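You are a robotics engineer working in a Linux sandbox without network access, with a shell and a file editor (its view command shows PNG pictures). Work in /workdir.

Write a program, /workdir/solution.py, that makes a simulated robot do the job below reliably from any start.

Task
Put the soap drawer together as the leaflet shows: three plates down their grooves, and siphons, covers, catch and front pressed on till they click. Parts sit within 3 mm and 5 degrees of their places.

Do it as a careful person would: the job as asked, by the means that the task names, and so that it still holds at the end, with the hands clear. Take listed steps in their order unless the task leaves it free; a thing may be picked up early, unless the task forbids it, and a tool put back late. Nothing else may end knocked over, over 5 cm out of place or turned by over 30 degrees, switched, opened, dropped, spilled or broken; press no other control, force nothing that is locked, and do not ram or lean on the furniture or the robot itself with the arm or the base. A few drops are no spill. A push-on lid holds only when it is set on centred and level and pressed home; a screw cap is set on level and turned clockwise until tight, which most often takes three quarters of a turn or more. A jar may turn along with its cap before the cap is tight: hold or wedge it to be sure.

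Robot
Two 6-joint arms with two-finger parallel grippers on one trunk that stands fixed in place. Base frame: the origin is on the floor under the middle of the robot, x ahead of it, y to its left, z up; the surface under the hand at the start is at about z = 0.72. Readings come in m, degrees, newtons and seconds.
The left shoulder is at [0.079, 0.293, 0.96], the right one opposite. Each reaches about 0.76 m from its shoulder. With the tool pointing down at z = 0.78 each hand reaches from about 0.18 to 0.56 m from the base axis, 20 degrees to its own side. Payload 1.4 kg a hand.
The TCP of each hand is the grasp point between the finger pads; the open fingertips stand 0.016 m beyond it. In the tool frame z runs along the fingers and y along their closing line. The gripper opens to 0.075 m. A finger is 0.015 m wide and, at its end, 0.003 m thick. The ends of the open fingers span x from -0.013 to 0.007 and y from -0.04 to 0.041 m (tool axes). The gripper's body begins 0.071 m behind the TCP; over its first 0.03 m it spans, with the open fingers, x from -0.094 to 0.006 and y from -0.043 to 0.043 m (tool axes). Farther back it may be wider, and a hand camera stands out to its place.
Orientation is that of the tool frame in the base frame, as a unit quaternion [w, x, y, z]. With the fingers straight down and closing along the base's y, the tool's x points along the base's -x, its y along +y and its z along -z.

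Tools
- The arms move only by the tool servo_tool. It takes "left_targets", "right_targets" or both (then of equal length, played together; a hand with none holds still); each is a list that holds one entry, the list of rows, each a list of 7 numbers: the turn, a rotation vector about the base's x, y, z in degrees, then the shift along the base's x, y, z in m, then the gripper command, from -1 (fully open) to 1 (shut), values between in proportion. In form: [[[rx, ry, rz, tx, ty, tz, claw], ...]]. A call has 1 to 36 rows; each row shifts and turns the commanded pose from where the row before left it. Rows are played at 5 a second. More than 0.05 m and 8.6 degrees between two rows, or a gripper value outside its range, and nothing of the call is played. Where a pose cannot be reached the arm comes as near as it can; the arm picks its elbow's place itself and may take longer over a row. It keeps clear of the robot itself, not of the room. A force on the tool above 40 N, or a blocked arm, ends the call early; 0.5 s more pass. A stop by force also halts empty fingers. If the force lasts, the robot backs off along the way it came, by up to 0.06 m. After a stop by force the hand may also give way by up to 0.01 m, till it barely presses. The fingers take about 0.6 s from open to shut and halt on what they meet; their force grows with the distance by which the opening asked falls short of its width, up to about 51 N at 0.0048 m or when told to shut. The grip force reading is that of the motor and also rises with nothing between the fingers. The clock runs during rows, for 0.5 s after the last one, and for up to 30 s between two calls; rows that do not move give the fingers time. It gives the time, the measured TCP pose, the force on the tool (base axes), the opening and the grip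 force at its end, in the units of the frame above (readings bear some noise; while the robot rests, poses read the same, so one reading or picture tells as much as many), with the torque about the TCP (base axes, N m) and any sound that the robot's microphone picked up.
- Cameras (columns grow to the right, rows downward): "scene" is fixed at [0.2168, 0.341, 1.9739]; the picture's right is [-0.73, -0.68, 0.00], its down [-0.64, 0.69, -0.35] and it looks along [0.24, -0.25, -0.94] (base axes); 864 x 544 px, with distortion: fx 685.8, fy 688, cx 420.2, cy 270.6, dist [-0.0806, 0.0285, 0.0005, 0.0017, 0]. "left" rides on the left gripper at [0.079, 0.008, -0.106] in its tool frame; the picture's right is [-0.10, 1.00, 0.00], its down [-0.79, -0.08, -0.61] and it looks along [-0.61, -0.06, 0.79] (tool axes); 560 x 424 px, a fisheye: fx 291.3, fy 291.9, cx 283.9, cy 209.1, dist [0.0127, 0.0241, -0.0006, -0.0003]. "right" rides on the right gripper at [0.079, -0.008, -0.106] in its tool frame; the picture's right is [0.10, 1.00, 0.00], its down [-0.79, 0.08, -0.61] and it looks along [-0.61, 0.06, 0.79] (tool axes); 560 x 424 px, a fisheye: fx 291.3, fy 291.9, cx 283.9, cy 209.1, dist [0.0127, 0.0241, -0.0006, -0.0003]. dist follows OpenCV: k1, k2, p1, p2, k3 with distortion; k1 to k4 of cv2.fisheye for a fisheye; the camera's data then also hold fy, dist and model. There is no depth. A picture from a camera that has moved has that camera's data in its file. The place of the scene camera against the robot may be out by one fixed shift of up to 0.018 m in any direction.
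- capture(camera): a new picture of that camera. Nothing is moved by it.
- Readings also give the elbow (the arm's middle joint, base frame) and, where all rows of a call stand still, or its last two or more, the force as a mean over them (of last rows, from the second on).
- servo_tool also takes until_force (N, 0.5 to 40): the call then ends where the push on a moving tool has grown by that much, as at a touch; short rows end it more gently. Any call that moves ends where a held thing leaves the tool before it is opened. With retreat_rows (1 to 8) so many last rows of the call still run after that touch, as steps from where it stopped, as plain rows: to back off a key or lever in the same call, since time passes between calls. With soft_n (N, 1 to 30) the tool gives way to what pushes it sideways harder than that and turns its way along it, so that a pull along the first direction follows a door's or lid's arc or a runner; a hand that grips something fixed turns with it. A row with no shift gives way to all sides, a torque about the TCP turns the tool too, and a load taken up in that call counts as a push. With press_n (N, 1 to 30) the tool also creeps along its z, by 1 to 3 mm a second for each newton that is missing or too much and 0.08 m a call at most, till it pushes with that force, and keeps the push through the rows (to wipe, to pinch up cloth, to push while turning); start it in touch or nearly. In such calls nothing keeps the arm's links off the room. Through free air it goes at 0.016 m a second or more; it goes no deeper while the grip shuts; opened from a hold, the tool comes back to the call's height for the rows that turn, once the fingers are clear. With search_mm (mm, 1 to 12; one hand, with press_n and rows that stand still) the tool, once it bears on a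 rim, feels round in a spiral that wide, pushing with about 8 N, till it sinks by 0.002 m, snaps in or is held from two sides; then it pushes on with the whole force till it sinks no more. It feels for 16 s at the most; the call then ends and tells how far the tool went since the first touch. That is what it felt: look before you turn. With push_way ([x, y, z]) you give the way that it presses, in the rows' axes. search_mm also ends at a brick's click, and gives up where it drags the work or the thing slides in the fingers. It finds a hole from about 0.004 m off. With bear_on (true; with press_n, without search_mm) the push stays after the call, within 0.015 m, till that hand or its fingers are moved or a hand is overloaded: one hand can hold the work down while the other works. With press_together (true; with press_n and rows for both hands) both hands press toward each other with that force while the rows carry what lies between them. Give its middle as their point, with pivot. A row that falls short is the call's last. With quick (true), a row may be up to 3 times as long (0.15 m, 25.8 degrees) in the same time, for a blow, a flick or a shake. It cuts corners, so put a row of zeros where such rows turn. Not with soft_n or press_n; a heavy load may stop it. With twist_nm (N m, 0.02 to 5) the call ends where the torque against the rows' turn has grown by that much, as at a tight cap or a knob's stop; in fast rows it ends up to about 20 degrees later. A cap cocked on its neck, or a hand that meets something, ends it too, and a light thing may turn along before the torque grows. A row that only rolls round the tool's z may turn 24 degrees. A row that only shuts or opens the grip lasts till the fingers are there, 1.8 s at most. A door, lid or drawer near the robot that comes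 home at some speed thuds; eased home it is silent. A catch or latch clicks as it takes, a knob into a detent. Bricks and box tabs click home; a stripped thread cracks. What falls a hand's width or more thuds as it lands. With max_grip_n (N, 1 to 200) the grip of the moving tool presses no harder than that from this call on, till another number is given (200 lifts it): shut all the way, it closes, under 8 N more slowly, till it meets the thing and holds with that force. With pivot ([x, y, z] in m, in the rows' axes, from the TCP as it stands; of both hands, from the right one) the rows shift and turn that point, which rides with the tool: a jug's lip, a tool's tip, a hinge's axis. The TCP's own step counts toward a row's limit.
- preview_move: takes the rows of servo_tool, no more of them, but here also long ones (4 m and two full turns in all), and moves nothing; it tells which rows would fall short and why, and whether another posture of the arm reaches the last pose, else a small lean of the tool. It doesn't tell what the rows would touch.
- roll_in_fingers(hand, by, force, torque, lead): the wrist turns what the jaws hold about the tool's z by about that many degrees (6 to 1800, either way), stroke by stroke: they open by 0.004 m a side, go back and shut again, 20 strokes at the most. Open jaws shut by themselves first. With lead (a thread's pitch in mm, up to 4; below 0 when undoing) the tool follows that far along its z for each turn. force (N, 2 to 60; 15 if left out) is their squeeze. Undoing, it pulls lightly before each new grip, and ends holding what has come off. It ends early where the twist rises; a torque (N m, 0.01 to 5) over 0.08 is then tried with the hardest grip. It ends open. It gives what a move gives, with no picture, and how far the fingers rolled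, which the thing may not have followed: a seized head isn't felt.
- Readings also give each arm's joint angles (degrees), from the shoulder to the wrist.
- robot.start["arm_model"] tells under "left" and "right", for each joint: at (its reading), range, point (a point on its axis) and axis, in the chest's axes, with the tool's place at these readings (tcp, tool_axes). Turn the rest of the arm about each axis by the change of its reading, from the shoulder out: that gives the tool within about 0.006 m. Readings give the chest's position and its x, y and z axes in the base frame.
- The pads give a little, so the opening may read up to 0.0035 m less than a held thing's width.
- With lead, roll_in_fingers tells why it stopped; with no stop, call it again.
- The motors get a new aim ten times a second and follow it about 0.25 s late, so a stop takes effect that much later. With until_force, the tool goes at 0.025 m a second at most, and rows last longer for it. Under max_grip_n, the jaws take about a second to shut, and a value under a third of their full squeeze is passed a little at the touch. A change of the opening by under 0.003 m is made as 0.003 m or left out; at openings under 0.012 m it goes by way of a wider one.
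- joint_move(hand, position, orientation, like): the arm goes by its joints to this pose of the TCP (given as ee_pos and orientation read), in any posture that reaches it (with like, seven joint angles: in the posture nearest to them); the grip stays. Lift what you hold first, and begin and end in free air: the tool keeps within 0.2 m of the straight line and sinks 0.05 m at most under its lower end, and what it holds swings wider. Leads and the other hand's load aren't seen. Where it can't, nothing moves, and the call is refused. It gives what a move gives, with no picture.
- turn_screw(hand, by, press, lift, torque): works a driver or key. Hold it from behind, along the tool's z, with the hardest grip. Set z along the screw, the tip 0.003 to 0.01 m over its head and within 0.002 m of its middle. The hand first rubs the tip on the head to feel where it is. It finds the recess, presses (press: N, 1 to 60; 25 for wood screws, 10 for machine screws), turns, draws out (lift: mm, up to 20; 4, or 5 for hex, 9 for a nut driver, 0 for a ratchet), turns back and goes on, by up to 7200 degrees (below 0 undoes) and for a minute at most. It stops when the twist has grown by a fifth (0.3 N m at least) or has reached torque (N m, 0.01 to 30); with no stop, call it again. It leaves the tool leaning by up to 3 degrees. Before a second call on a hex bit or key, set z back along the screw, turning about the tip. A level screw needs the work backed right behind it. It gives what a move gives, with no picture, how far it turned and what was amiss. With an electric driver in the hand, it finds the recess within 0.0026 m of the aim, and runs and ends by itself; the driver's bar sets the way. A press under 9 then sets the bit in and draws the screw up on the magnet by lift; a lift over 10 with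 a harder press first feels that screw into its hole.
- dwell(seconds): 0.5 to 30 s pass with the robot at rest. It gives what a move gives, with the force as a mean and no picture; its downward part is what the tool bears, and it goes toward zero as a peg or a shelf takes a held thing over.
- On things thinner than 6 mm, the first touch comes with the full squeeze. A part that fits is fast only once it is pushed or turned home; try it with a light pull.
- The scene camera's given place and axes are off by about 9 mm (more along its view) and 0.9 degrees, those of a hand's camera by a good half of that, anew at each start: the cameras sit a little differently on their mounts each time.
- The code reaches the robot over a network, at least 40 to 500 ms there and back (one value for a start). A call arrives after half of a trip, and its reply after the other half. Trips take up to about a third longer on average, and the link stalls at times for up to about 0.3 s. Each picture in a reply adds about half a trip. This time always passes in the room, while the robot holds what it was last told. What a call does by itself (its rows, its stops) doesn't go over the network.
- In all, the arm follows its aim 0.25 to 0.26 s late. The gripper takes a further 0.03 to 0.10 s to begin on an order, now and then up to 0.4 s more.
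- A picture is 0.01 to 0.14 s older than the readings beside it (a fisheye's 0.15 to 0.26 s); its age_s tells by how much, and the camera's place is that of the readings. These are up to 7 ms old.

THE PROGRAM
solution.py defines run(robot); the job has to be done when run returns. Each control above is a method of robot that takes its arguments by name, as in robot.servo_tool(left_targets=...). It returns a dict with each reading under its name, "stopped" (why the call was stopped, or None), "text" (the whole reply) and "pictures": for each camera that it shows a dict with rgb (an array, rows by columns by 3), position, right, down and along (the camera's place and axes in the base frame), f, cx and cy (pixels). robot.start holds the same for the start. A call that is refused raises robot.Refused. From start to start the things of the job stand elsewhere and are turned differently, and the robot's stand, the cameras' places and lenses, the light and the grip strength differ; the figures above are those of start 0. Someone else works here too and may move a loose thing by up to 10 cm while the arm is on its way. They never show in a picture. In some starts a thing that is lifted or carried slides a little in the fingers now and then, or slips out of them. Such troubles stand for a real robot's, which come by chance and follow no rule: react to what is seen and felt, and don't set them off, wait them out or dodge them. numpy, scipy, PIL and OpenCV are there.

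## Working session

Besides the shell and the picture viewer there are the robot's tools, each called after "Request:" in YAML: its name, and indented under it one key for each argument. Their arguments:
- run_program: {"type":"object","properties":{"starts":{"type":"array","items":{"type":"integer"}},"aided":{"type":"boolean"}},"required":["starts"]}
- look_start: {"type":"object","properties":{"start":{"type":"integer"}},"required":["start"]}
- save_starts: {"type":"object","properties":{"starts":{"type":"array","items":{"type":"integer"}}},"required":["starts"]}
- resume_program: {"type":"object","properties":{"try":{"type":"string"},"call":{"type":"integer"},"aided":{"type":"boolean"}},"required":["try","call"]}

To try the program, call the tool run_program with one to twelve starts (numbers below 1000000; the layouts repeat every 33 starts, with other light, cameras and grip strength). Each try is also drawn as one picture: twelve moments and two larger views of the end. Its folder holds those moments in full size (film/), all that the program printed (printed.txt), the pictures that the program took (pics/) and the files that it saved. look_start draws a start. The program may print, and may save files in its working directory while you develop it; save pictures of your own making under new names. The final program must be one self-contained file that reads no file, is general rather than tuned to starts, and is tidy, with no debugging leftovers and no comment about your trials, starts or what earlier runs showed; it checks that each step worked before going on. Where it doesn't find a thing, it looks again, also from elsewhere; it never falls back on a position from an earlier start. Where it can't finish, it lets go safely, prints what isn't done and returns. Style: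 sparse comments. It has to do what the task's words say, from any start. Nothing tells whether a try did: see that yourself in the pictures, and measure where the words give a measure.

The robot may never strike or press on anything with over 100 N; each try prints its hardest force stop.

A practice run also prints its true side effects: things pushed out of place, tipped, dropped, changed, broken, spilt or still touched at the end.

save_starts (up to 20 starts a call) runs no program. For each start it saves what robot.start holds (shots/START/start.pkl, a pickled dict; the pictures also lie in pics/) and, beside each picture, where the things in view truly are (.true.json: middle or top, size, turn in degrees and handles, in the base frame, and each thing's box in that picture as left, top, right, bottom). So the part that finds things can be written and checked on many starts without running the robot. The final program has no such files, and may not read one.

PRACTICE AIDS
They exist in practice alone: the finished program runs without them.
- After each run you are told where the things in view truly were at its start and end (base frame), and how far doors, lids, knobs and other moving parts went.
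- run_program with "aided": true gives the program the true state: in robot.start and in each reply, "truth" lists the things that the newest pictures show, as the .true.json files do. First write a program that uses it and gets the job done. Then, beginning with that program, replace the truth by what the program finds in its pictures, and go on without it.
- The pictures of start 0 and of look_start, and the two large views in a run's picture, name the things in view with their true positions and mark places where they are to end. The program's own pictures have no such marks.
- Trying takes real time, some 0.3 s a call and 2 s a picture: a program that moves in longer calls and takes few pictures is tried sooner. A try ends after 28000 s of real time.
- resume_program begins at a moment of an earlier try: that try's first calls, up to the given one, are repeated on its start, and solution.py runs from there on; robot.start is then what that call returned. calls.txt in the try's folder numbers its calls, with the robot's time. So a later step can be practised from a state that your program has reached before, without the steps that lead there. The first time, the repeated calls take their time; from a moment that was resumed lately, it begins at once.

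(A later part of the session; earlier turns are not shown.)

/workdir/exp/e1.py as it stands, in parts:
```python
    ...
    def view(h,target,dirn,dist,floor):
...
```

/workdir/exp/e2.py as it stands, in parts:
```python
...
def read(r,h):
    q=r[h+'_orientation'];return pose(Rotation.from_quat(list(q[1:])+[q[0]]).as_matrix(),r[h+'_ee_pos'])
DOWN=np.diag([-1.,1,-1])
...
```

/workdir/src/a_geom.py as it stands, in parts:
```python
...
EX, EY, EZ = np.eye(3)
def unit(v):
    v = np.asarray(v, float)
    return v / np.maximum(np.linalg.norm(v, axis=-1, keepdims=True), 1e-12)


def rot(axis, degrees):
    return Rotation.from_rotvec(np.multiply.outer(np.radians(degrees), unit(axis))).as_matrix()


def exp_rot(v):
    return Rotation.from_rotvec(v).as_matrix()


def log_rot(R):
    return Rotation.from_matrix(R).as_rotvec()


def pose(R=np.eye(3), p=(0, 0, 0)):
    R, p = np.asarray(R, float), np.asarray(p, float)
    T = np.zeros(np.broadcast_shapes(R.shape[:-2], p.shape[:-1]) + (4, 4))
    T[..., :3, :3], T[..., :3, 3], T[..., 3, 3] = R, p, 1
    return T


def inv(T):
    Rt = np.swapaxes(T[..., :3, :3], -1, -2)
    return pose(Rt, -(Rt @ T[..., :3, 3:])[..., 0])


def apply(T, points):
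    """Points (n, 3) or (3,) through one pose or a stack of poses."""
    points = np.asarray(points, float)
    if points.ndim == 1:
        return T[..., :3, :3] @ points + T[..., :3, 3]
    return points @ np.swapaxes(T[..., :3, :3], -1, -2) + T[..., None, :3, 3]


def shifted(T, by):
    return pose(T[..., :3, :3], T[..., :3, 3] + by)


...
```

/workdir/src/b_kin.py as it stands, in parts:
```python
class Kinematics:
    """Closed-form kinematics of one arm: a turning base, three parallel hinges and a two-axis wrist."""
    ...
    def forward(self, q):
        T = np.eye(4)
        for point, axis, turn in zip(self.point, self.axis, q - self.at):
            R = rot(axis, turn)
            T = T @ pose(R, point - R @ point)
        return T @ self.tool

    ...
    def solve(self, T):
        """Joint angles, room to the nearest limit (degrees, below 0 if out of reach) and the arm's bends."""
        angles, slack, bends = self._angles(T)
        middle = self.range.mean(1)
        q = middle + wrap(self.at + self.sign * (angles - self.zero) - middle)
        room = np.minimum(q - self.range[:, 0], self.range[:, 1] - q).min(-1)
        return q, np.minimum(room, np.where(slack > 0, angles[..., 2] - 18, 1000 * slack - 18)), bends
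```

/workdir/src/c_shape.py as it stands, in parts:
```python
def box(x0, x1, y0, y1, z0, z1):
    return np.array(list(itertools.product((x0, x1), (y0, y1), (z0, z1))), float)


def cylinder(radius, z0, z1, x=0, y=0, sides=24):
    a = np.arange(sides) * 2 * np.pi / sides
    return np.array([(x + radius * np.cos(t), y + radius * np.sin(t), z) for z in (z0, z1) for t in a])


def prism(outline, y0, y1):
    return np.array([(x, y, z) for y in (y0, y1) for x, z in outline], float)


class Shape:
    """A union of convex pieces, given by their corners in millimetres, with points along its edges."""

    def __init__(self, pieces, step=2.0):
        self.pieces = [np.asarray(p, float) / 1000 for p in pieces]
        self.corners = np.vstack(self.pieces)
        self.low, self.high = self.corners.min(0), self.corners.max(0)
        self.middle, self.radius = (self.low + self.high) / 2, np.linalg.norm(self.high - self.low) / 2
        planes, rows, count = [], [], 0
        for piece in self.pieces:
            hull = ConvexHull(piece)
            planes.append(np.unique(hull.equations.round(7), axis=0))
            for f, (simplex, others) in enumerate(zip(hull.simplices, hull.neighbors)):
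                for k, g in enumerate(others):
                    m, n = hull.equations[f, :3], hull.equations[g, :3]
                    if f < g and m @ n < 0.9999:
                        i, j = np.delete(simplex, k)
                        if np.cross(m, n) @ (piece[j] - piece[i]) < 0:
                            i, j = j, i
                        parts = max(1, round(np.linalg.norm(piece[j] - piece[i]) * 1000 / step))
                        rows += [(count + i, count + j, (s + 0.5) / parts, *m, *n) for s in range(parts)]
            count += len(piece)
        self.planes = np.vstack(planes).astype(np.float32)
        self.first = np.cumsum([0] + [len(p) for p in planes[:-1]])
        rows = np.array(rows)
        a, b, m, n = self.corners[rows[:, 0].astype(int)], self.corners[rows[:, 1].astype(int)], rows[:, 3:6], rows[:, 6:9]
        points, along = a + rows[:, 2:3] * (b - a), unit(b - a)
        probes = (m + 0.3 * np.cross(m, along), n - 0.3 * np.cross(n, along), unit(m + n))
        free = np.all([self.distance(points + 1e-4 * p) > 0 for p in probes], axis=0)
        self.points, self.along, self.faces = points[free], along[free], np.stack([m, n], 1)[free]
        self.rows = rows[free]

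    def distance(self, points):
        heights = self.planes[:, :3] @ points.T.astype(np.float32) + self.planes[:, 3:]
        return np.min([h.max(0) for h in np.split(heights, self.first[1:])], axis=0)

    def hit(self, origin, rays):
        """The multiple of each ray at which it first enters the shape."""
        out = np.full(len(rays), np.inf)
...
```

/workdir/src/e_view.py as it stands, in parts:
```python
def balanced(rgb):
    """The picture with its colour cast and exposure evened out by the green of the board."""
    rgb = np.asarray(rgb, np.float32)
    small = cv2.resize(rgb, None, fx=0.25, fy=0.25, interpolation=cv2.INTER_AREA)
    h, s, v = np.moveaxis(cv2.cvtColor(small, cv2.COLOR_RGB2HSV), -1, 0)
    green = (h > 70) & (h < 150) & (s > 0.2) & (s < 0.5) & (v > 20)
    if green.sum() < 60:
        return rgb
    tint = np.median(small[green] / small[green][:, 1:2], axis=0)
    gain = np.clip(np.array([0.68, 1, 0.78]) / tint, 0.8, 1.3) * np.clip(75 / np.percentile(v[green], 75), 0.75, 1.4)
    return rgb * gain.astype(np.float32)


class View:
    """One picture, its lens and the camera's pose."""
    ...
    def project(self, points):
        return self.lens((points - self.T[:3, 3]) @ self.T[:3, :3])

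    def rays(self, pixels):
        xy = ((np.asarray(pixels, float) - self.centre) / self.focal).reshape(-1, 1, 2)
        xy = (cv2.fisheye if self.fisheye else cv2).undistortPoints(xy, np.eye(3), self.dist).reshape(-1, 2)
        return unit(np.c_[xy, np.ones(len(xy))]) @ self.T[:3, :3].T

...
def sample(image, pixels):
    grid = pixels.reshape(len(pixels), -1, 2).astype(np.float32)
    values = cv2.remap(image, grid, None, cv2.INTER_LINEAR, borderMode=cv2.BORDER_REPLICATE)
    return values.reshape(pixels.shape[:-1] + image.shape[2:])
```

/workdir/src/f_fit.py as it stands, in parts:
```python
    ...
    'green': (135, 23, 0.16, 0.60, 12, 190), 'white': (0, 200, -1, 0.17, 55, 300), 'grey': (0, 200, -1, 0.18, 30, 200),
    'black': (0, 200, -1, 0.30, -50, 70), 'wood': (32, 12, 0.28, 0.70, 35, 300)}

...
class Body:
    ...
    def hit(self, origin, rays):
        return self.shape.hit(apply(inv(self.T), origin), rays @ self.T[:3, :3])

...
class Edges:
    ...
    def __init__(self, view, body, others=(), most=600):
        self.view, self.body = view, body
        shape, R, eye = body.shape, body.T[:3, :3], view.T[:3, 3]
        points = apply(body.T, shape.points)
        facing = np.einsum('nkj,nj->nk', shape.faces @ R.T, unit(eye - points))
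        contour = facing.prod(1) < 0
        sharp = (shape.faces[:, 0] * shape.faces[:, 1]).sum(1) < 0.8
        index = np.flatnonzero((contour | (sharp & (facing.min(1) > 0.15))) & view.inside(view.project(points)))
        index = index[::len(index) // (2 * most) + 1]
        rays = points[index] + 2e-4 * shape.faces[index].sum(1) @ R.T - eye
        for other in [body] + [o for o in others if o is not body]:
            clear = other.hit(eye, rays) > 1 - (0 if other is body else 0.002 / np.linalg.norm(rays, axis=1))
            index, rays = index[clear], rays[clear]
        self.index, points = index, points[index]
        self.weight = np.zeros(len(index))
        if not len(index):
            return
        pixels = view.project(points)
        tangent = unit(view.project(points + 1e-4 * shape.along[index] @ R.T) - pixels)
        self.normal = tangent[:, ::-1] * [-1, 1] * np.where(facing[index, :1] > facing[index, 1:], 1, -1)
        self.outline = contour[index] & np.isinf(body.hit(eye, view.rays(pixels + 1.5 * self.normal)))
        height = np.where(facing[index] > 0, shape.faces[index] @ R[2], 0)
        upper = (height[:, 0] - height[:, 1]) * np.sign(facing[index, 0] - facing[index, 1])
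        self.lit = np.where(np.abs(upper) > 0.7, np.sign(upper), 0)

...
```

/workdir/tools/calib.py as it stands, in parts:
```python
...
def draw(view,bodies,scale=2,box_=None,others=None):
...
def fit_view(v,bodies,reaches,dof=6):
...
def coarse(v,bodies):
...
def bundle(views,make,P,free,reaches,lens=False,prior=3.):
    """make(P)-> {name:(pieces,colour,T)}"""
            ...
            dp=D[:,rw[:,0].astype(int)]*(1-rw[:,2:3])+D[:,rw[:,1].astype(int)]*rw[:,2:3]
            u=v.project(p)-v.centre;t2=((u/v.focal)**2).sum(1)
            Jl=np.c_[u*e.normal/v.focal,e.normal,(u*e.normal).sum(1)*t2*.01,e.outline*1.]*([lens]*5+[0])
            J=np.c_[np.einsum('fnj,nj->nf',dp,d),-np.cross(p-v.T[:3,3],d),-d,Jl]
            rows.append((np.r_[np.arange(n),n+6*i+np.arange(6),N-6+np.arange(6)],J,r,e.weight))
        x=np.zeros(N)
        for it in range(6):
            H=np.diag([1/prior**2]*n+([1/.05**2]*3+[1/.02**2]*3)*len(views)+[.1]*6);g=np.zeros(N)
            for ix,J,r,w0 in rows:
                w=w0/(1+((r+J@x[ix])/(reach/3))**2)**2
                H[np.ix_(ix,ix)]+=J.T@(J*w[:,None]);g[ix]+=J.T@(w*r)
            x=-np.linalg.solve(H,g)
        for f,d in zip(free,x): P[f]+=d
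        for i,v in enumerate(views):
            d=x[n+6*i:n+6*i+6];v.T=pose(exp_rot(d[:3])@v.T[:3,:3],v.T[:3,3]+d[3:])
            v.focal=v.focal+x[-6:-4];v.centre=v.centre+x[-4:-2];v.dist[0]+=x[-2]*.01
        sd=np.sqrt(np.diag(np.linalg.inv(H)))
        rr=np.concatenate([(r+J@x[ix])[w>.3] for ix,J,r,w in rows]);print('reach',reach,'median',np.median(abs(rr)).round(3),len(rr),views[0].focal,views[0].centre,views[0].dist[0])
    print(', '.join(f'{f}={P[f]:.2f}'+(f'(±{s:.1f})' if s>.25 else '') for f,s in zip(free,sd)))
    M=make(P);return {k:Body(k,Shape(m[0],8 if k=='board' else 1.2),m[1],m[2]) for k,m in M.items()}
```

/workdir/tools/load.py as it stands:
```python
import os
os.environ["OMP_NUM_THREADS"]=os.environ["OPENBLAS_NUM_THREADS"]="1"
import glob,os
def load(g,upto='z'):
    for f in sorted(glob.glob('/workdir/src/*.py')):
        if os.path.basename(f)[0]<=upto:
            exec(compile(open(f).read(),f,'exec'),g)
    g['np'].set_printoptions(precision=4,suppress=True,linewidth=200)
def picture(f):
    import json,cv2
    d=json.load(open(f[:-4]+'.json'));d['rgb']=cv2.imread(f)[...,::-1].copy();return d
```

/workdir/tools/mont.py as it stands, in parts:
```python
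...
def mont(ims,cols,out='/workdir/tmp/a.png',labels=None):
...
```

View /workdir/tmp/a.png

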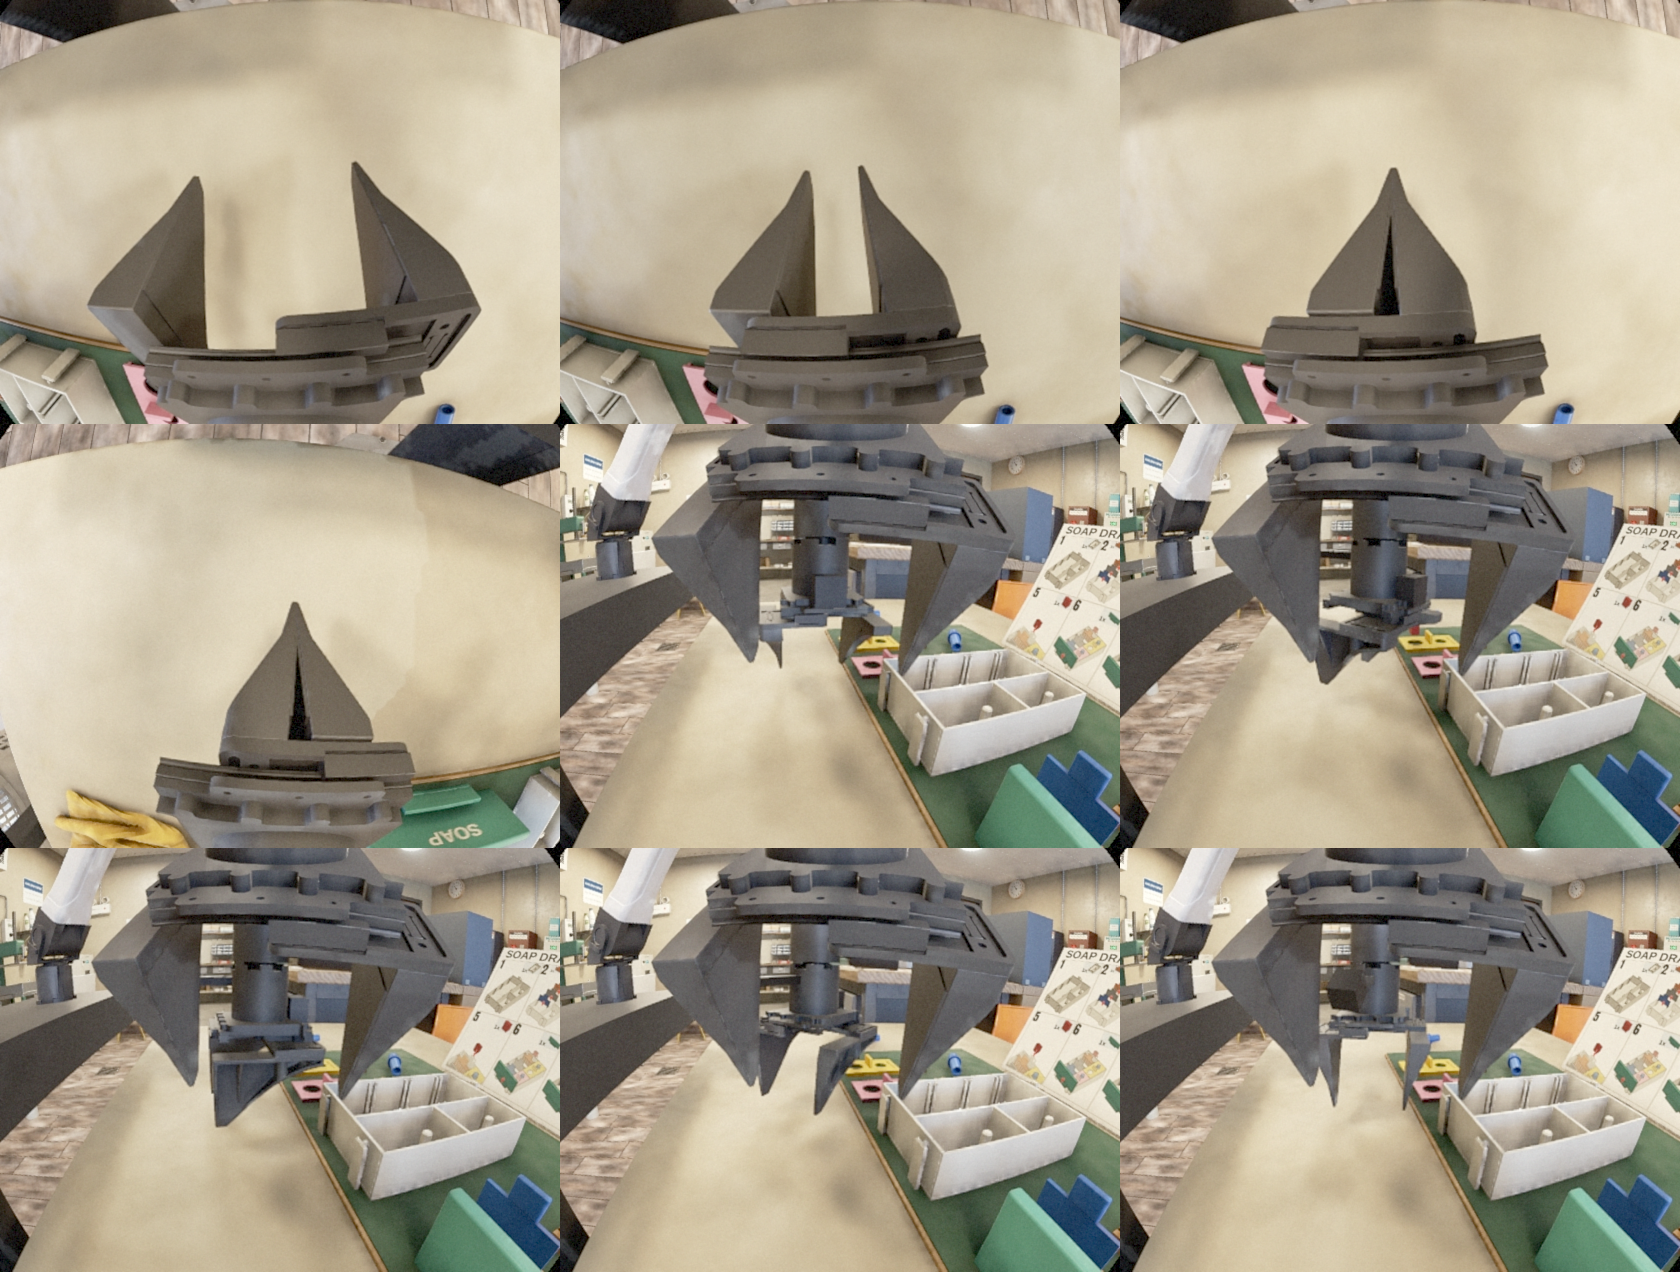

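```bash
cd /workdir && cat > src/d_parts.py <<'EOF'
def drawer_pieces():
    pieces = [box(-95, 95, -66, 66, 0, 3), box(-1.5, 1.5, -66, -9, 0, 48), box(95, 115, 13, 41, 0, 36),
              np.vstack([box(102.7, 109.3, 21.8, 32.2, 36, 48), box(104.4, 107.6, 23.5, 30.5, 36, 50)])]
    pieces += [box(-95, 95, y - 1.5, y + 1.5, 0, 48) for y in (-64.5, -9.5, 64.5)]
    pieces += [box(x - 1.5, x + 1.5, -66, 66, 0, 48) for x in (-93.5, 93.5)]
    pieces += [np.vstack([cylinder(5, 0, 36, x, -37), cylinder(3.6, 0, 37.5, x, -37)]) for x in POSTS]
    for x, s, y in itertools.product(GROOVES, (-1, 1), (-8, 58)):
        pieces.append(prism([(x + s * d, z) for d, z in ((1.9, 0), (5.5, 0), (5.5, 46), (4.6, 46), (1.9, 43.3))], y, y + 5))
    for y in (-42, 42):
        pieces += [box(-102, -99, y - 8, y + 8, 0, 43), box(-102, -95, y - 2.5, y + 2.5, 0, 43)]
    return pieces


def front_pieces():
    pieces = [rounded(-5, 5, -76, 76, 0, 68, 2), rounded(-17, -12, -40, 40, 0, 24, 1.2), box(-16, -5, -40, 40, 0, 5)]
    for y, s in itertools.product((-42, 42), (-1, 1)):
        pieces += [box(5, 12, y + 9 * s, y + 12 * s, 0, 46), box(9, 12, y + 3.6 * s, y + 12 * s, 0, 46)]
    return pieces


# Millimetres. Every part's axes are those of the drawer once it is home: x to the back, y to the left, z up.
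GROOVES, POSTS = (-34, 18, 70), (-26.5, 66.5)
DRAWER = Shape(drawer_pieces(), 3)
BOARD = Shape([box(-156, 156, -326, 326, 0.2, 0.5)], 8)
PLATE = Shape([box(-1.6, 1.6, -35, 35, 0, 44), rounded(-2.5, 2.5, -14, 14, 43, 64, 1)])
COVER = Shape([box(-46, 46, -27.5, 27.5, 6.3, 8.8), rounded(-4, 1, -13, 13, 7, 25, 1)]
              + [np.vstack([box(-45, 45, 23 * s, 25.6 * s, 2.5, 6.3), box(-45, 45, 23 * s, 23.8 * s, 0, 6.3)]) for s in (-1, 1)],
              holes=[(20, 8.8, 10), (-22, 8.8, 13)])
SIPHON = Shape([np.vstack([cylinder(8.5, 0, 55), cylinder(7, 0, 56.5)]),
                np.vstack([cylinder(13.1, 34.4, 35.6), cylinder(8, 33, 37)])], 1.5)
CATCH = Shape([prism([(7.3, 0), (-7.3, 0), (-7.3, 31), (-3.8, 31), (7.3, 22.2)], -9.35, 9.35)], 1)
FRONT = Shape(front_pieces(), 2.5)
RACK = Shape([box(2.3 * s, 8.5 * s, -38, 38, 0, 12) for s in (-1, 1)], 4)
PEG = Shape([cylinder(4.6, 0, 13.5)])
EOF
python3 - <<'EOF'
s=open('/workdir/src/c_shape.py').read()
s=s.replace('''def cylinder(''','''def rounded(x0, x1, y0, y1, z0, z1, radius):
    core = box(x0 + radius, x1 - radius, y0 + radius, y1 - radius, z0 + radius, z1 - radius)
    bulges = np.full((3, 3), 0.27) + 0.73 * np.eye(3), np.full((3, 3), 0.73) - 0.46 * np.eye(3)
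    return np.vstack([core + radius * np.sign(core - core.mean(0)) * b for b in np.vstack(bulges)])


def cylinder(''')
s=s.replace("step=2.0):","step=2.0, holes=()):")
s=s.replace('''        self.rows = rows[free]
''','''        self.rows = rows[free]
        self.solid = len(self.points)
        for x, z, radius in holes:
            out = cylinder(1, 0, 0, sides=36)[:36]
            self.points = np.vstack([self.points, (radius * out + [x, 0, z]) / 1000])
            self.along = np.vstack([self.along, np.cross(EZ, -out)])
            self.faces = np.vstack([self.faces, np.stack([0 * out + EZ, -out], 1)])
''')
open('/workdir/src/c_shape.py','w').write(s)
s=open('/workdir/src/f_fit.py').read()
s=s.replace("self.outline = contour[index] & np.isinf(body.hit(eye, view.rays(pixels + 1.5 * self.normal)))","""beyond = np.isinf(body.hit(eye, view.rays(pixels + 1.5 * self.normal)))
        self.outline = contour[index] & (beyond | (index >= shape.solid))""")
open('/workdir/src/f_fit.py','w').write(s)
EOF
cat >> tools/calib.py <<'EOF'
def nominal(bx=.58,by=.05,skip=()):
    L=[('board',BOARD,'green',0,0,0),('drawer',DRAWER,'white',-45,0,0),('gate',PLATE,'blue',-72,-150,-2),('divider',PLATE,'grey',-72,-262,-2),('comb',PLATE,'orange',-15,-205,0),('pink',COVER,'pink',-103,135,0),('yellow',COVER,'yellow',-103,223,0),('front',FRONT,'teal',-133,-205,0)]
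    return [Body(n,s,c,pose(rot(EY,t),(bx+x/1e3,by+y/1e3,.728))) for n,s,c,x,y,t in L if n not in skip]
def read(r,h):
    q=r[h+'_orientation'];return pose(Rotation.from_quat(list(q[1:])+[q[0]]).as_matrix(),r[h+'_ee_pos'])
def rect(v,T,ax,ay,rx,ry,off,res=.25,step=10,gamma=.6):
    X,Y=np.meshgrid(np.arange(*rx,res),np.arange(*ry,res))
    p=(X[...,None]*np.array(ax)+Y[...,None]*np.array(ay)+off)/1e3
    im=(255*np.clip(sample(v.rgb,v.project(apply(T,p.reshape(-1,3)).reshape(p.shape)))[...,::-1]/255,0,1)**gamma).astype(np.uint8).copy();o=im.copy()
    for x in range(rx[0],rx[1],step):
        u=int((x-rx[0])/res);cv2.line(o,(u,0),(u,9999),(0,0,255) if x%50==0 else (0,255,255));cv2.putText(im,str(x),(u,12),0,.35,(0,0,0))
    for y in range(ry[0],ry[1],step):
        u=int((y-ry[0])/res);cv2.line(o,(0,u),(9999,u),(0,0,255) if y%50==0 else (0,255,255));cv2.putText(im,str(y),(0,u),0,.35,(0,0,0))
    return cv2.addWeighted(im,.75,o,.25,0)
EOF
cat > tmp/t5.py <<'EOF'
import sys; sys.path.insert(0,'/workdir/tools')
from calib import *
L=pickle.load(open('runs/004_start6/log.pkl','rb'))
B=nominal();V={}
for i in range(8,23):
    c=L[i][0];v=View(L[i][2]['pictures'][c]);coarse(v,B) if c!='scene' else 0;s=fit_view(v,B,[25,25,20,16,12,10,8,6,4,3,2,2][(c=='scene')*3:]);V[i]=v
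    print(i,c,round(s,2),((v.T[:3,3]-v.read[:3,3])*1e3).round(1),np.degrees(log_rot(v.read[:3,:3].T@v.T[:3,:3])).round(1))
def tool(i): return V[i].T@inv(V[i].read)@read(L[i][1],'left')
mont([rect(V[14],tool(15),EX,EZ,(-120,120),(-200,30),[0,-40,0],.3),rect(V[8],tool(9),EY,EZ,(-120,120),(-200,30),[0,0,0],.3)],2)
EOF
python3 tmp/t5.py
```

```text
8 right 0.54 [  3.9 -13.7   0.2] [ 2.1 -0.   1.8]
9 left 0.24 [-0.3  0.7 -1.2] [-1.   1.  -3.1]
10 scene 0.51 [ 5.6 15.  -2.6] [-0.6  0.2 -0.7]
11 right 0.62 [  4.  -13.7   0. ] [ 2.1 -0.1  1.7]
12 left 0.18 [ 4.4 -1.2  1.3] [ 0.4  1.3 -2.8]
13 scene 0.52 [ 5.4 15.  -2.7] [-0.6  0.2 -0.7]
14 right 0.5 [  3.9 -13.8   0.2] [ 2.1 -0.1  1.8]
15 left 0.25 [8.1 3.4 0.4] [ 0.1  2.1 -2.4]
16 scene 0.51 [ 5.5 14.8 -2.7] [-0.6  0.2 -0.7]
17 right 0.59 [  3.9 -13.8   0.2] [ 2.1 -0.1  1.8]
18 left 0.35 [8.6 7.1 1.4] [ 0.2  2.8 -2. ]
19 scene 0.52 [ 5.7 15.2 -2.6] [-0.6  0.2 -0.7]
20 right 0.57 [  4.  -13.7   0.1] [ 2.1 -0.1  1.8]
21 left 0.3 [6.7 9.7 0.4] [-0.3  2.9 -1.9]
22 scene 0.5 [ 5.7 15.1 -2.6] [-0.6  0.2 -0.7]
```

View /workdir/tmp/a.png

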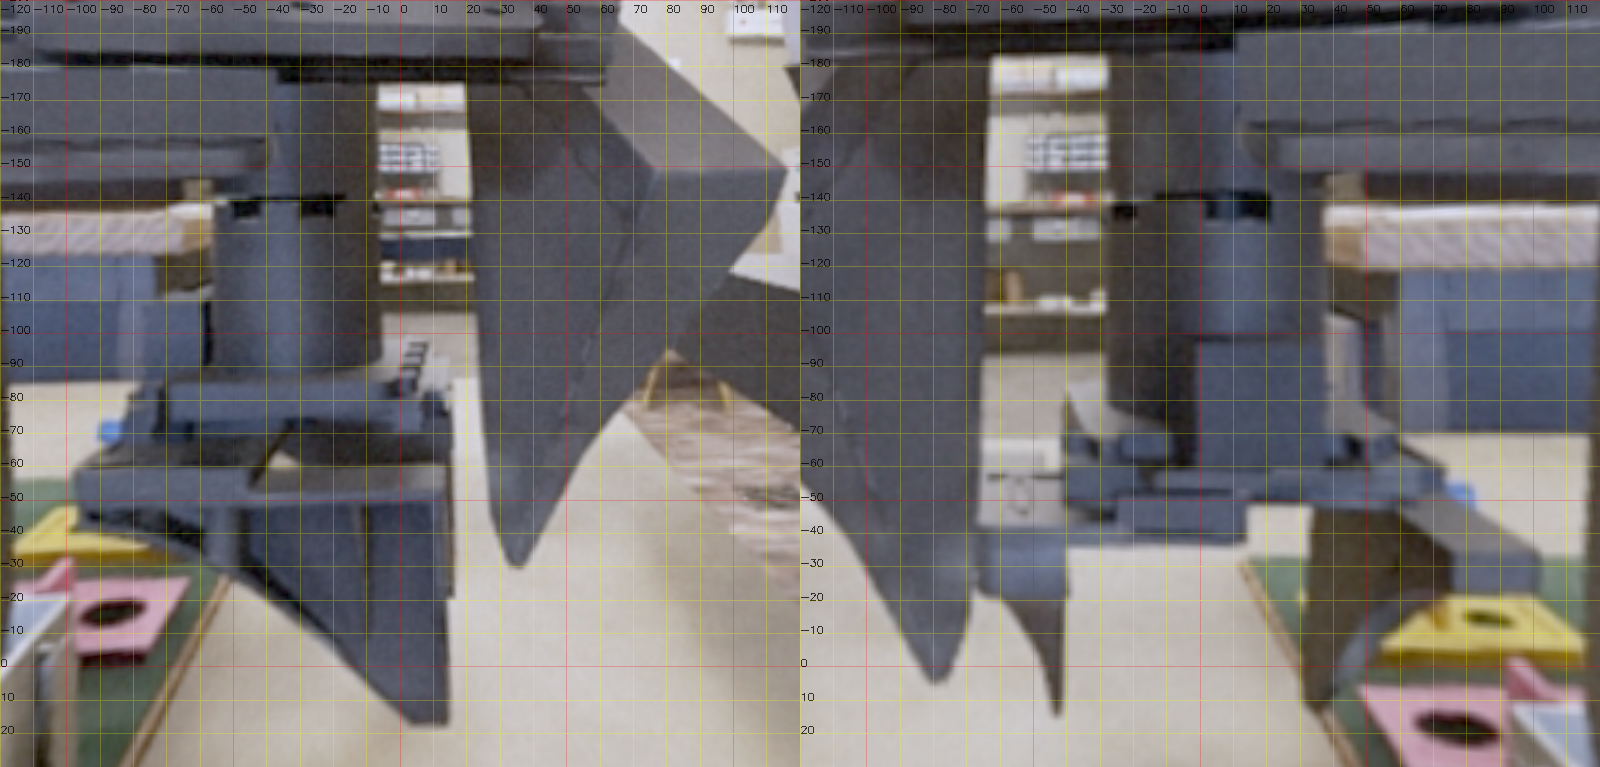

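```bash
cd /workdir
cat > tmp/t6.py <<'EOF'
import sys; sys.path.insert(0,'/workdir/tools')
from calib import *
from scipy.optimize import least_squares
P,T,lens=pickle.load(open('tmp/b2.pkl','rb'))
st=pickle.load(open('shots/3/start.pkl','rb'))
for h in ('left','right'):
    K=Kinematics(st['arm_model'][h],np.array([0,0,.96]));C=inv(read(st,h))@View(st['pictures'][h]).read
    D=[]
    for k,t in T.items():
        if h in k:
            tool=View(picture(f'runs/003_start3/pics/{k}.png')).read@inv(C);q,_,b=K.solve(tool)
            out=unit((b[2]-K.point[0])*[1,1,0]);r=(np.vstack([b,tool[:3,3]])-K.point[0])@out-.02;g=(r[2]*.6+r[3]*.4)
            tau=np.array([0,1.5*r[0]*.5+1*(r[0]+r[1])/2+1.3*g,(r[1]-r[0])/2+1.3*(g-r[0]),1.*(g-r[1]),0,0])*9.8
            D.append((q,tool,shifted(t,[-.0007,0,0]),tau))
    for sag,base in ((1e-4,1e-5),(.5,1e-5),(.5,.01)):
        def res(x):
            r=[]
            for q,tool,t,tau in D:
                F=pose(exp_rot(x[18:21]),x[21:24])@K.forward(q+x[:6]+x[12:18]*tau)@inv(K.forward(q))@tool@C@pose(exp_rot(x[6:9]),x[9:12])
                r+=list((F[:3,3]-t[:3,3])*1e3)+list(np.degrees(log_rot(F[:3,:3].T@t[:3,:3]))*3)
            return np.r_[r,x/np.r_[[4]*6,[.007]*3,[.004]*3,[sag]*6,[base]*6]]
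        s=least_squares(res,np.zeros(24),x_scale='jac');r=s.fun[:-24].reshape(-1,6)
        print(h,'rms',(r.std(0)/[1,1,1,3,3,3]).round(2),'dq',s.x[:6].round(1),'mount',np.degrees(s.x[6:9]).round(1),(s.x[9:12]*1e3).round(1),'sag',s.x[13:16].round(2),'base',np.degrees(s.x[18:21]).round(1),(s.x[21:]*1e3).round(1))
EOF
python3 tmp/t6.py
```

```text
left rms [2.44 2.48 1.94 0.28 0.37 0.47] dq [-0.8  2.7 -4.   4.9 -0.2  1.6] mount [0.2 0.2 0.2] [-2.8  7.1 12.4] sag [-0. -0.  0.] base [ 0.  0. -0.] [ 0. -0. -0.]
left rms [2.06 2.48 1.57 0.35 0.42 0.49] dq [-0.9  3.7 -3.8  4.9 -0.2  1.6] mount [0.  0.2 0.3] [-2.9  7.2 12.6] sag [-0.09 -0.12  0.76] base [ 0.  0. -0.] [ 0. -0.  0.]
left rms [1.3  0.95 0.99 0.24 0.38 0.29] dq [-0.5 -1.4  0.1  5.2 -0.2  2.1] mount [0.1 0.4 0.4] [-2.7  7.9 11.1] sag [ 0.15 -0.33  0.61] base [-0.1  0.  -0.2] [11.3  0.3 -9. ]
right rms [3.3  2.11 3.33 0.68 0.38 0.33] dq [-0.4 -2.3  4.5 -4.4 -2.1  4.1] mount [-0.3 -0.1  0.1] [-3.8  0.  -5.7] sag [ 0.  0. -0.] base [ 0. -0. -0.] [-0. -0. -0.]
right rms [2.78 2.29 1.91 0.7  0.33 0.36] dq [-0.4 -5.9  0.8 -4.1 -2.1  4.1] mount [-0.1 -0.1  0.1] [-3.9 -3.  -3.7] sag [ 0.28  0.86 -0.4 ] base [ 0. -0. -0.] [-0. -0. -0.]
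right rms [1.35 1.52 1.58 0.52 0.24 0.14] dq [-0.2  0.1 -1.9 -4.2 -2.8  4.5] mount [-0.1 -0.3 -0. ] [-3.5  0.2 -4.2] sag [ 0.01  0.78 -0.26] base [-0.5 -0.8  0. ] [  3.4 -15.4   0.3]
```

```bash
cd /workdir && cat > tmp/t5.py <<'EOF'
import sys; sys.path.insert(0,'/workdir/tools')
from calib import *
L=pickle.load(open('runs/004_start6/log.pkl','rb'))
B=nominal();prev=None
for i in range(23,len(L)):
    c=L[i][0];v=View(L[i][2]['pictures'][c])
    if prev is None: coarse(v,B);s=fit_view(v,B,[25,25,20,16,12,10,8,6,4,3,2,2]);C=inv(v.read)@read(L[i][1],'left');t0=v.T@C;r0=v.read@C
    else: v.T=prev.T@inv(prev.read)@v.read;s=fit_view(v,B,[6,4,3,2,2])
    prev=v;t=v.T@C;r=v.read@C
    if i%2 or i>60: print(i,round(s,2),'read',((r[:3,3]-r0[:3,3])*1e3).round(1),'true-read',((t[:3,3]-t0[:3,3]-r[:3,3]+r0[:3,3])*1e3).round(1),(np.degrees(log_rot(t[:3,:3]@t0[:3,:3].T)-log_rot(r[:3,:3]@r0[:3,:3].T))).round(2))
EOF
python3 tmp/t5.py
```

```text
23 0.77 read [0. 0. 0.] true-read [0. 0. 0.] [0. 0. 0.]
25 0.78 read [ 1.2  0.2 -0.1] true-read [-0.8 -0.4  0.1] [-0.01 -0.   -0.05]
27 0.76 read [ 2.9  0.3 -0.8] true-read [-1.1 -1.2  0.1] [-0.01  0.02 -0.15]
29 0.78 read [ 4.8  0.  -1.1] true-read [-1.3 -1.8  0.3] [-0.01  0.01 -0.2 ]
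31 0.79 read [ 4.8  0.4 -2.4] true-read [-0.6 -2.5  0.8] [-0.07 -0.12 -0.22]
33 0.74 read [ 2.8 -0.  -2.2] true-read [-1.  -1.  -0.4] [-0.01  0.05 -0.13]
35 0.75 read [ 0.6  0.3 -2.8] true-read [-0.8 -0.3 -0.4] [ 0.01  0.08 -0.08]
37 0.75 read [-0.5  1.6 -2.4] true-read [-1.  -1.1 -0.3] [ 0.    0.06 -0.16]
39 0.75 read [-0.8  3.6 -2.9] true-read [-1.5 -2.5 -0.4] [-0.    0.06 -0.29]
41 0.76 read [-0.8  5.  -2.7] true-read [-1.7 -2.3 -0.4] [-0.02  0.05 -0.3 ]
43 0.75 read [-1.2  5.3 -2.8] true-read [-1.  -1.6 -0.3] [-0.03  0.07 -0.19]
45 0.75 read [-0.6  4.  -2. ] true-read [-0.8 -0.7 -0.1] [-0.03  0.04 -0.09]
47 0.75 read [-0.1  0.8 -0.7] true-read [-0.6  0.1  0.2] [-0.03  0.02 -0.04]
49 0.75 read [-0.4 -0.2 -2.2] true-read [-0.2 -0.1  0.1] [-0.04  0.03 -0.05]
51 0.75 read [-0.6 -0.5 -3.2] true-read [-0.2  0.3  0.2] [-0.06  0.01 -0.03]
53 0.76 read [-0.3  0.1 -5. ] true-read [-0.6 -0.2  0. ] [-0.03  0.05 -0.09]
55 0.75 read [-0.5  0.2 -6. ] true-read [-0.6 -0.2 -0. ] [-0.05  0.03 -0.05]
57 0.76 read [-0.4 -0.3 -4.5] true-read [-0.4  0.1 -0.4] [-0.03  0.05 -0.06]
59 0.76 read [-0.   0.3 -3.2] true-read [-0.6 -0.6 -0.4] [-0.02  0.07 -0.1 ]
61 0.71 read [  0.7  -0.4 -20.2] true-read [-0.4 -0.3  0.5] [-0.06  0.   -0.09]
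62 0.76 read [-0.2 -0.3 -3. ] true-read [-0.7  0.1 -0.8] [-0.02  0.08 -0.06]
63 0.8 read [20.1 -0.  -0.9] true-read [-1.2 -2.3  0.3] [-0.06  0.01 -0.28]
64 0.75 read [ 0.1  0.4 -2.6] true-read [-0.4 -0.2 -0.4] [-0.03  0.08 -0.07]
65 0.78 read [-0.6 20.6 -1.5] true-read [-1.  -1.9 -1.1] [-0.02  0.13 -0.11]
66 0.74 read [-0.2 -0.7 -0.6] true-read [-1.  -1.4 -0.1] [-0.05  0.01 -0.21]
```

```bash
cd /workdir && python3 - <<'EOF'
s=open('tools/calib.py').read()
s=s.replace("""            for ix,J,r,w0 in rows:
                w=w0/""","""            for i,v in enumerate(views):
                if hasattr(v,'prior'):
                    ix=n+6*i+np.arange(6);W=1/np.array([.005]*3+[.004]*3)**2*5
                    H[ix,ix]+=W;g[ix]+=W*np.r_[log_rot(v.T[:3,:3]@v.prior[:3,:3].T),v.T[:3,3]-v.prior[:3,3]]
            for ix,J,r,w0 in rows:
                w=w0/""")
open('tools/calib.py','w').write(s)
EOF
cat > tools/m4.py <<'EOF'
from calib import *
Z=(16,8,-2,-16,-32,-46)
P=dict(f0=6.5,f1=6.7,f2=7,f3=7,f4=7,f5=7,b0=-4,b1=-13,b2=-24,b3=-40,b4=-58,b5=-60,i0=0,i1=0,i2=0,i3=.5,i4=2,i5=3,o0=2,o1=3,o2=5,o3=10,o4=17,o5=23)
def finger(P,s):
    sec=[np.array([(P[f'f{k}'],P[f'i{k}'],z),(P[f'f{k}'],P[f'o{k}'],z),(P[f'b{k}'],P[f'i{k}'],z),(P[f'b{k}'],P[f'o{k}'],z)])*[1,s,1] for k,z in enumerate(Z)]
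    return [np.vstack(p) for p in zip(sec,sec[1:])]
def make(P):
    return {f'w{w}':([p+[0,s*w/2,0] for s in (-1,1) for p in finger(P,s)],'black',pose()) for w in (75,49,23)}
if __name__=='__main__':
    V=[]
    def add(pic,r,h,name):
        v=View(pic);v.prior=inv(read(r,h))@v.read;v.T=v.prior.copy();v.names=[f"w{round(r[h+'_grip_width']*1e3)}"];v.name=name;v.centre=v.centre+[-.9,-.3];V.append(v)
    for s in range(33):
        st=pickle.load(open(f'/workdir/shots/{s}/start.pkl','rb'))
        for h in ('left','right'): add(st['pictures'][h],st,h,f'{s}{h}')
    L=pickle.load(open('/workdir/runs/004_start6/log.pkl','rb'))
    for i in (0,1,2,4,5,6): add(L[i][2]['pictures'][L[i][0]],L[i][1],L[i][0],f'x{i}')
    B={k:Body(k,Shape(m[0],1.5),m[1],m[2]) for k,m in make(P).items()}
    for v in V: fit_view(v,[B[v.names[0]]],[25,20,12,8,6,4])
    free=[k for k in P if k[0] in 'bo']+['i3','i4']
    B=bundle(V,make,P,free,[5,4,4,3,3,2,2,2],prior=1)
    E=np.array([np.r_[(v.T[:3,3]-v.prior[:3,3])*1e3,np.degrees(log_rot(v.T[:3,:3]@v.prior[:3,:3].T))] for v in V])
    print(E[:66:2].mean(0),E[1:66:2].mean(0),E[:66].std(0),abs(E).max(0));print(E[6:8]);print(E[12:14]);print(E[66:])
    mont([draw(v,[B[v.names[0]]],2)[280:720,120:1000] for v in (V[66],V[68],V[69],V[7])],2)
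EOF
cd tools; python3 m4.py | tail -14
```

```text
reach 2 median 0.316 12706 [291.3 291.9] [283.  208.8] 0.0127
reach 2 median 0.323 12823 [291.3 291.9] [283.  208.8] 0.0127
b0=-5.43(±0.3), b1=-13.09, b2=-20.01, b3=-37.32, b4=-51.58(±0.3), b5=-62.76, o0=4.48, o1=5.93, o2=7.01, o3=12.10, o4=18.80, o5=25.19, i3=2.01, i4=2.98
[ 0.25   -1.0201  5.6042  0.0276  0.0408 -0.0013] [ 2.1358 -0.8461  5.5632 -0.0038  0.0609  0.016 ] [4.5507 3.1307 4.1201 0.0689 0.0508 0.0547] [10.375   7.1595 14.1023  0.1619  0.1707  0.1669]
[[-10.375   -3.053    7.5786  -0.0438  -0.0235   0.0485]
 [  5.5447  -3.6532   1.9356   0.0106   0.0154   0.0173]]
[[-4.4427  2.8746  3.7376  0.0245  0.0275 -0.0442]
 [ 5.277  -5.8224 -0.906   0.067   0.013   0.0406]]
[[-4.5022  2.8058  4.0635  0.0212 -0.0279 -0.0589]
 [-1.3862  3.1821 -2.9158 -0.0641 -0.0821 -0.0084]
 [-0.212   3.4583 -3.419  -0.037  -0.094  -0.0224]
 [-1.9968  5.6311  3.9973 -0.038   0.0162 -0.0656]
 [ 1.0469  0.4788  2.6069 -0.0095  0.0383 -0.0038]
 [-1.2228 -1.0002 -2.8302  0.0221 -0.0408  0.0031]]
```

View /workdir/tmp/a.png

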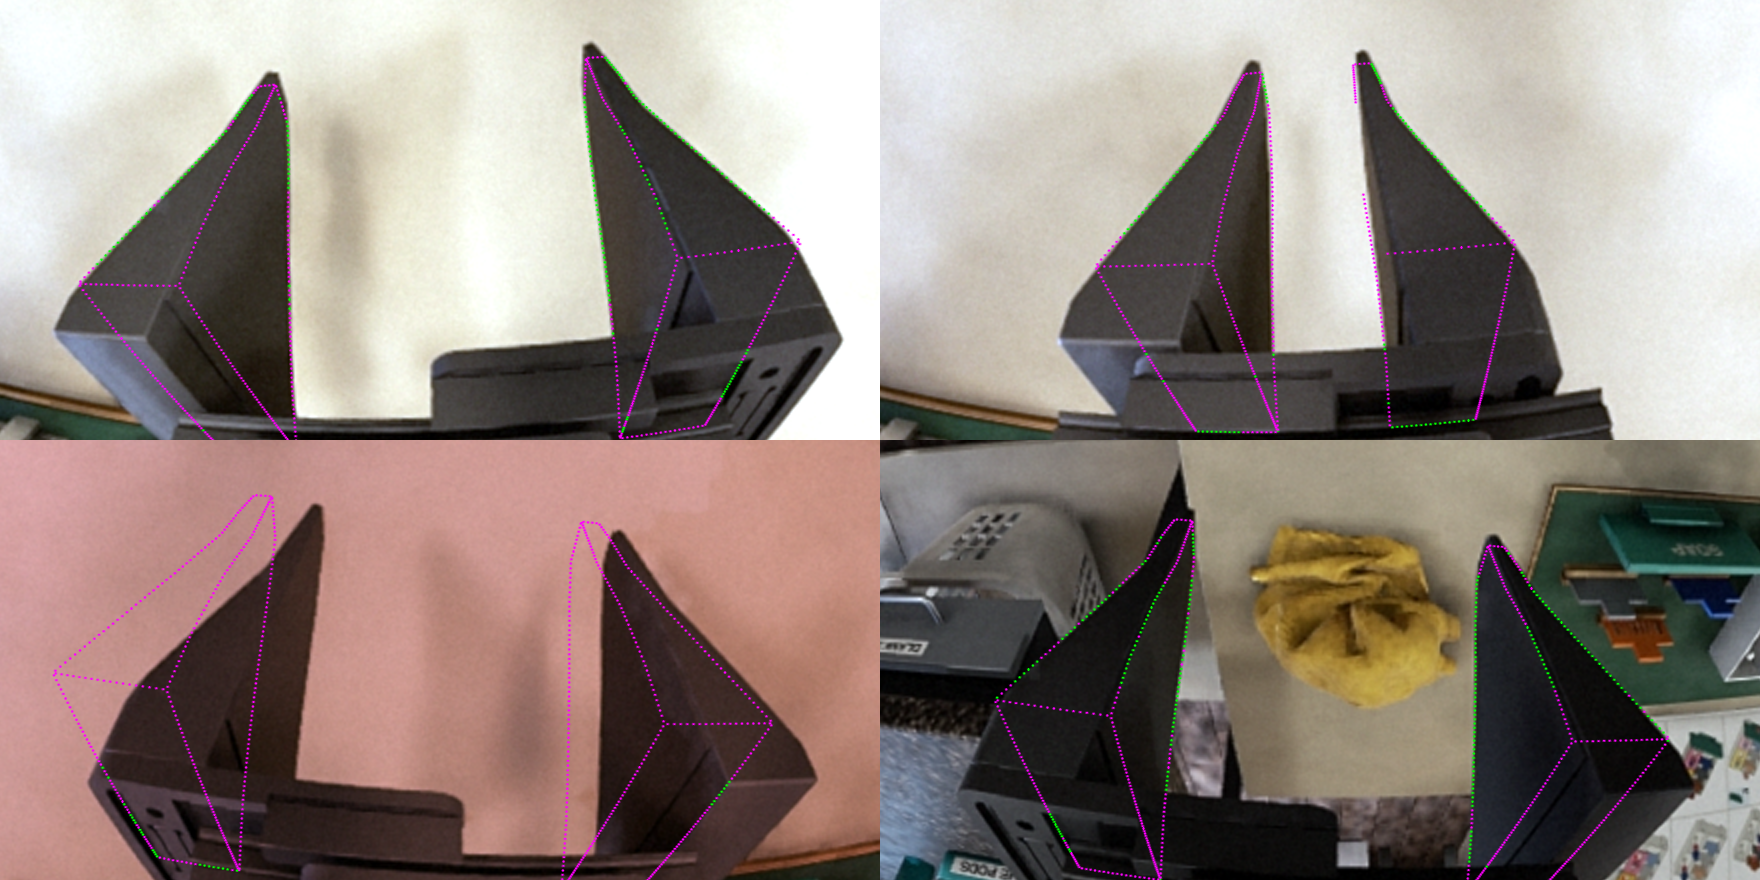

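```bash
cd /workdir && python3 - <<'EOF'
s=open('src/e_view.py').read()
s=s.replace("green = (h > 70) & (h < 150) & (s > 0.2) & (s < 0.5) & (v > 20)","green = (h > 85) & (h < 152) & (s > 0.22) & (s < 0.48) & (v > 20) & (v < 125)")
open('src/e_view.py','w').write(s)
s=open('src/f_fit.py').read()
s=s.replace("0.30, -50, 70)","0.45, -50, 105)")
open('src/f_fit.py','w').write(s)
s=open('tools/calib.py').read()
s=s.replace("""                if hasattr(v,'prior'):
""","""                if hasattr(v,'tie'):
                    a,b=n+6*i+np.arange(6),n+6*views.index(v.tie)+np.arange(6);W=1e12;d=np.r_[log_rot(v.T[:3,:3]@v.tie.T[:3,:3].T),v.T[:3,3]-v.tie.T[:3,3]]
                    H[a,a]+=W;H[b,b]+=W;H[a,b]-=W;H[b,a]-=W;g[a]+=W*d;g[b]-=W*d
                elif hasattr(v,'prior'):
""")
open('tools/calib.py','w').write(s)
s=open('tools/m4.py').read()
s=s.replace("    for v in V: fit_view","""    from scipy.optimize import least_squares
    for G in (V[66:69],V[69:]):
        obs=[]
        for v in G:
            g=v.rgb.mean(2);m=g<0.6*np.median(g[100:160,180:380]);m[:130]=0;m[200:]=0
            n,lab=cv2.connectedComponents(m.astype(np.uint8));a=[]
            for k in range(1,n):
                ys,xs=np.nonzero(lab==k)
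                if len(ys)>30: a.append((xs[ys<=ys.min()+1].mean(),ys.min()-.3))
            obs.append(sorted(a))
        def res(x):
            r=[]
            for v,a,w in zip(G,obs,(74.9,49.1,23)):
                v.T=shifted(G[0].prior,x[:3]/1e3);r+=list((v.project(np.array([(6.5,-w/2-x[3],16),(6.5,w/2+x[3],16)])/1e3)-a).ravel())
            return r
        s=least_squares(res,np.zeros(4));print(s.x,s.fun.round(1));res(s.x)
        G[1].tie=G[2].tie=G[0]
    P.update(b0=-4,b1=-13,b2=-22,b3=-37,b4=-52,b5=-63,o0=2.5,o1=4.5,o2=6.5,o3=12,o4=18,o5=24)
    B=bundle(V[66:],make,P,[k for k in P if k[0] in 'bo']+['i2','i3','i4','i5'],[5,4,4,3,3,2,2,2],prior=1)
    for v in V[:66]: fit_view""")
s=s.replace("    B=bundle(V,make,P,free,[5,4,4,3,3,2,2,2],prior=1)","    B=bundle(V,make,P,['i5'],[5,4,4,3,3,2,2,2],prior=1)")
open('tools/m4.py','w').write(s)
EOF
cd tools; python3 m4.py | grep -v ^reach
```

```text
[-5.9767  2.7767 -0.3767  1.7602] [-0.1 -0.6 -0.2  0.4 -0.2 -0.3  0.2  0.2  0.2  0.1 -0.   0.2]
[ 3.5064 -5.2126 -2.3437  1.6301] [-0.1  0.3 -0.3  0.2 -0.   0.1  0.2 -0.1  0.1  0.1  0.  -0.5]
b0=-3.98(±0.7), b1=-12.37(±0.5), b2=-21.43(±0.7), b3=-33.76(±0.6), b4=-48.45(±0.7), b5=-56.58(±0.3), o0=3.15, o1=4.52, o2=5.87, o3=9.68, o4=16.47, o5=22.27, i2=0.38, i3=1.25, i4=2.14, i5=2.90
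i5=2.51
[-1.0586 -0.9187  2.7711  0.0254  0.0256  0.0045] [ 2.0474 -1.3558  1.2635  0.0117  0.0313  0.0207] [4.9899 3.0299 4.3058 0.0828 0.0463 0.0671] [14.4317  7.1775 13.577   0.4509  0.1765  0.1653]
[[-11.3413  -3.0779   5.2119  -0.1215  -0.0326   0.1092]
 [  4.2353  -3.5563  -0.3615   0.043    0.0238  -0.0002]]
[[-5.6481  2.8603  1.1465 -0.0461 -0.0296 -0.0113]
 [ 4.1475 -5.5503 -2.3177  0.1123  0.0061  0.0176]]
[[-5.5032  2.6831  1.3929 -0.0689 -0.0825 -0.0135]
 [-5.3927  2.557   1.7944 -0.1088 -0.1765  0.0528]
 [-5.3505  2.5565  1.7037 -0.1503 -0.1582  0.0414]
 [ 4.3221 -4.3869 -2.9651  0.4252 -0.028   0.0201]
 [ 4.2124 -4.387  -2.8545  0.4509 -0.0294 -0.0092]
 [ 4.424  -4.7299 -2.9788  0.3804  0.099  -0.0282]]
```

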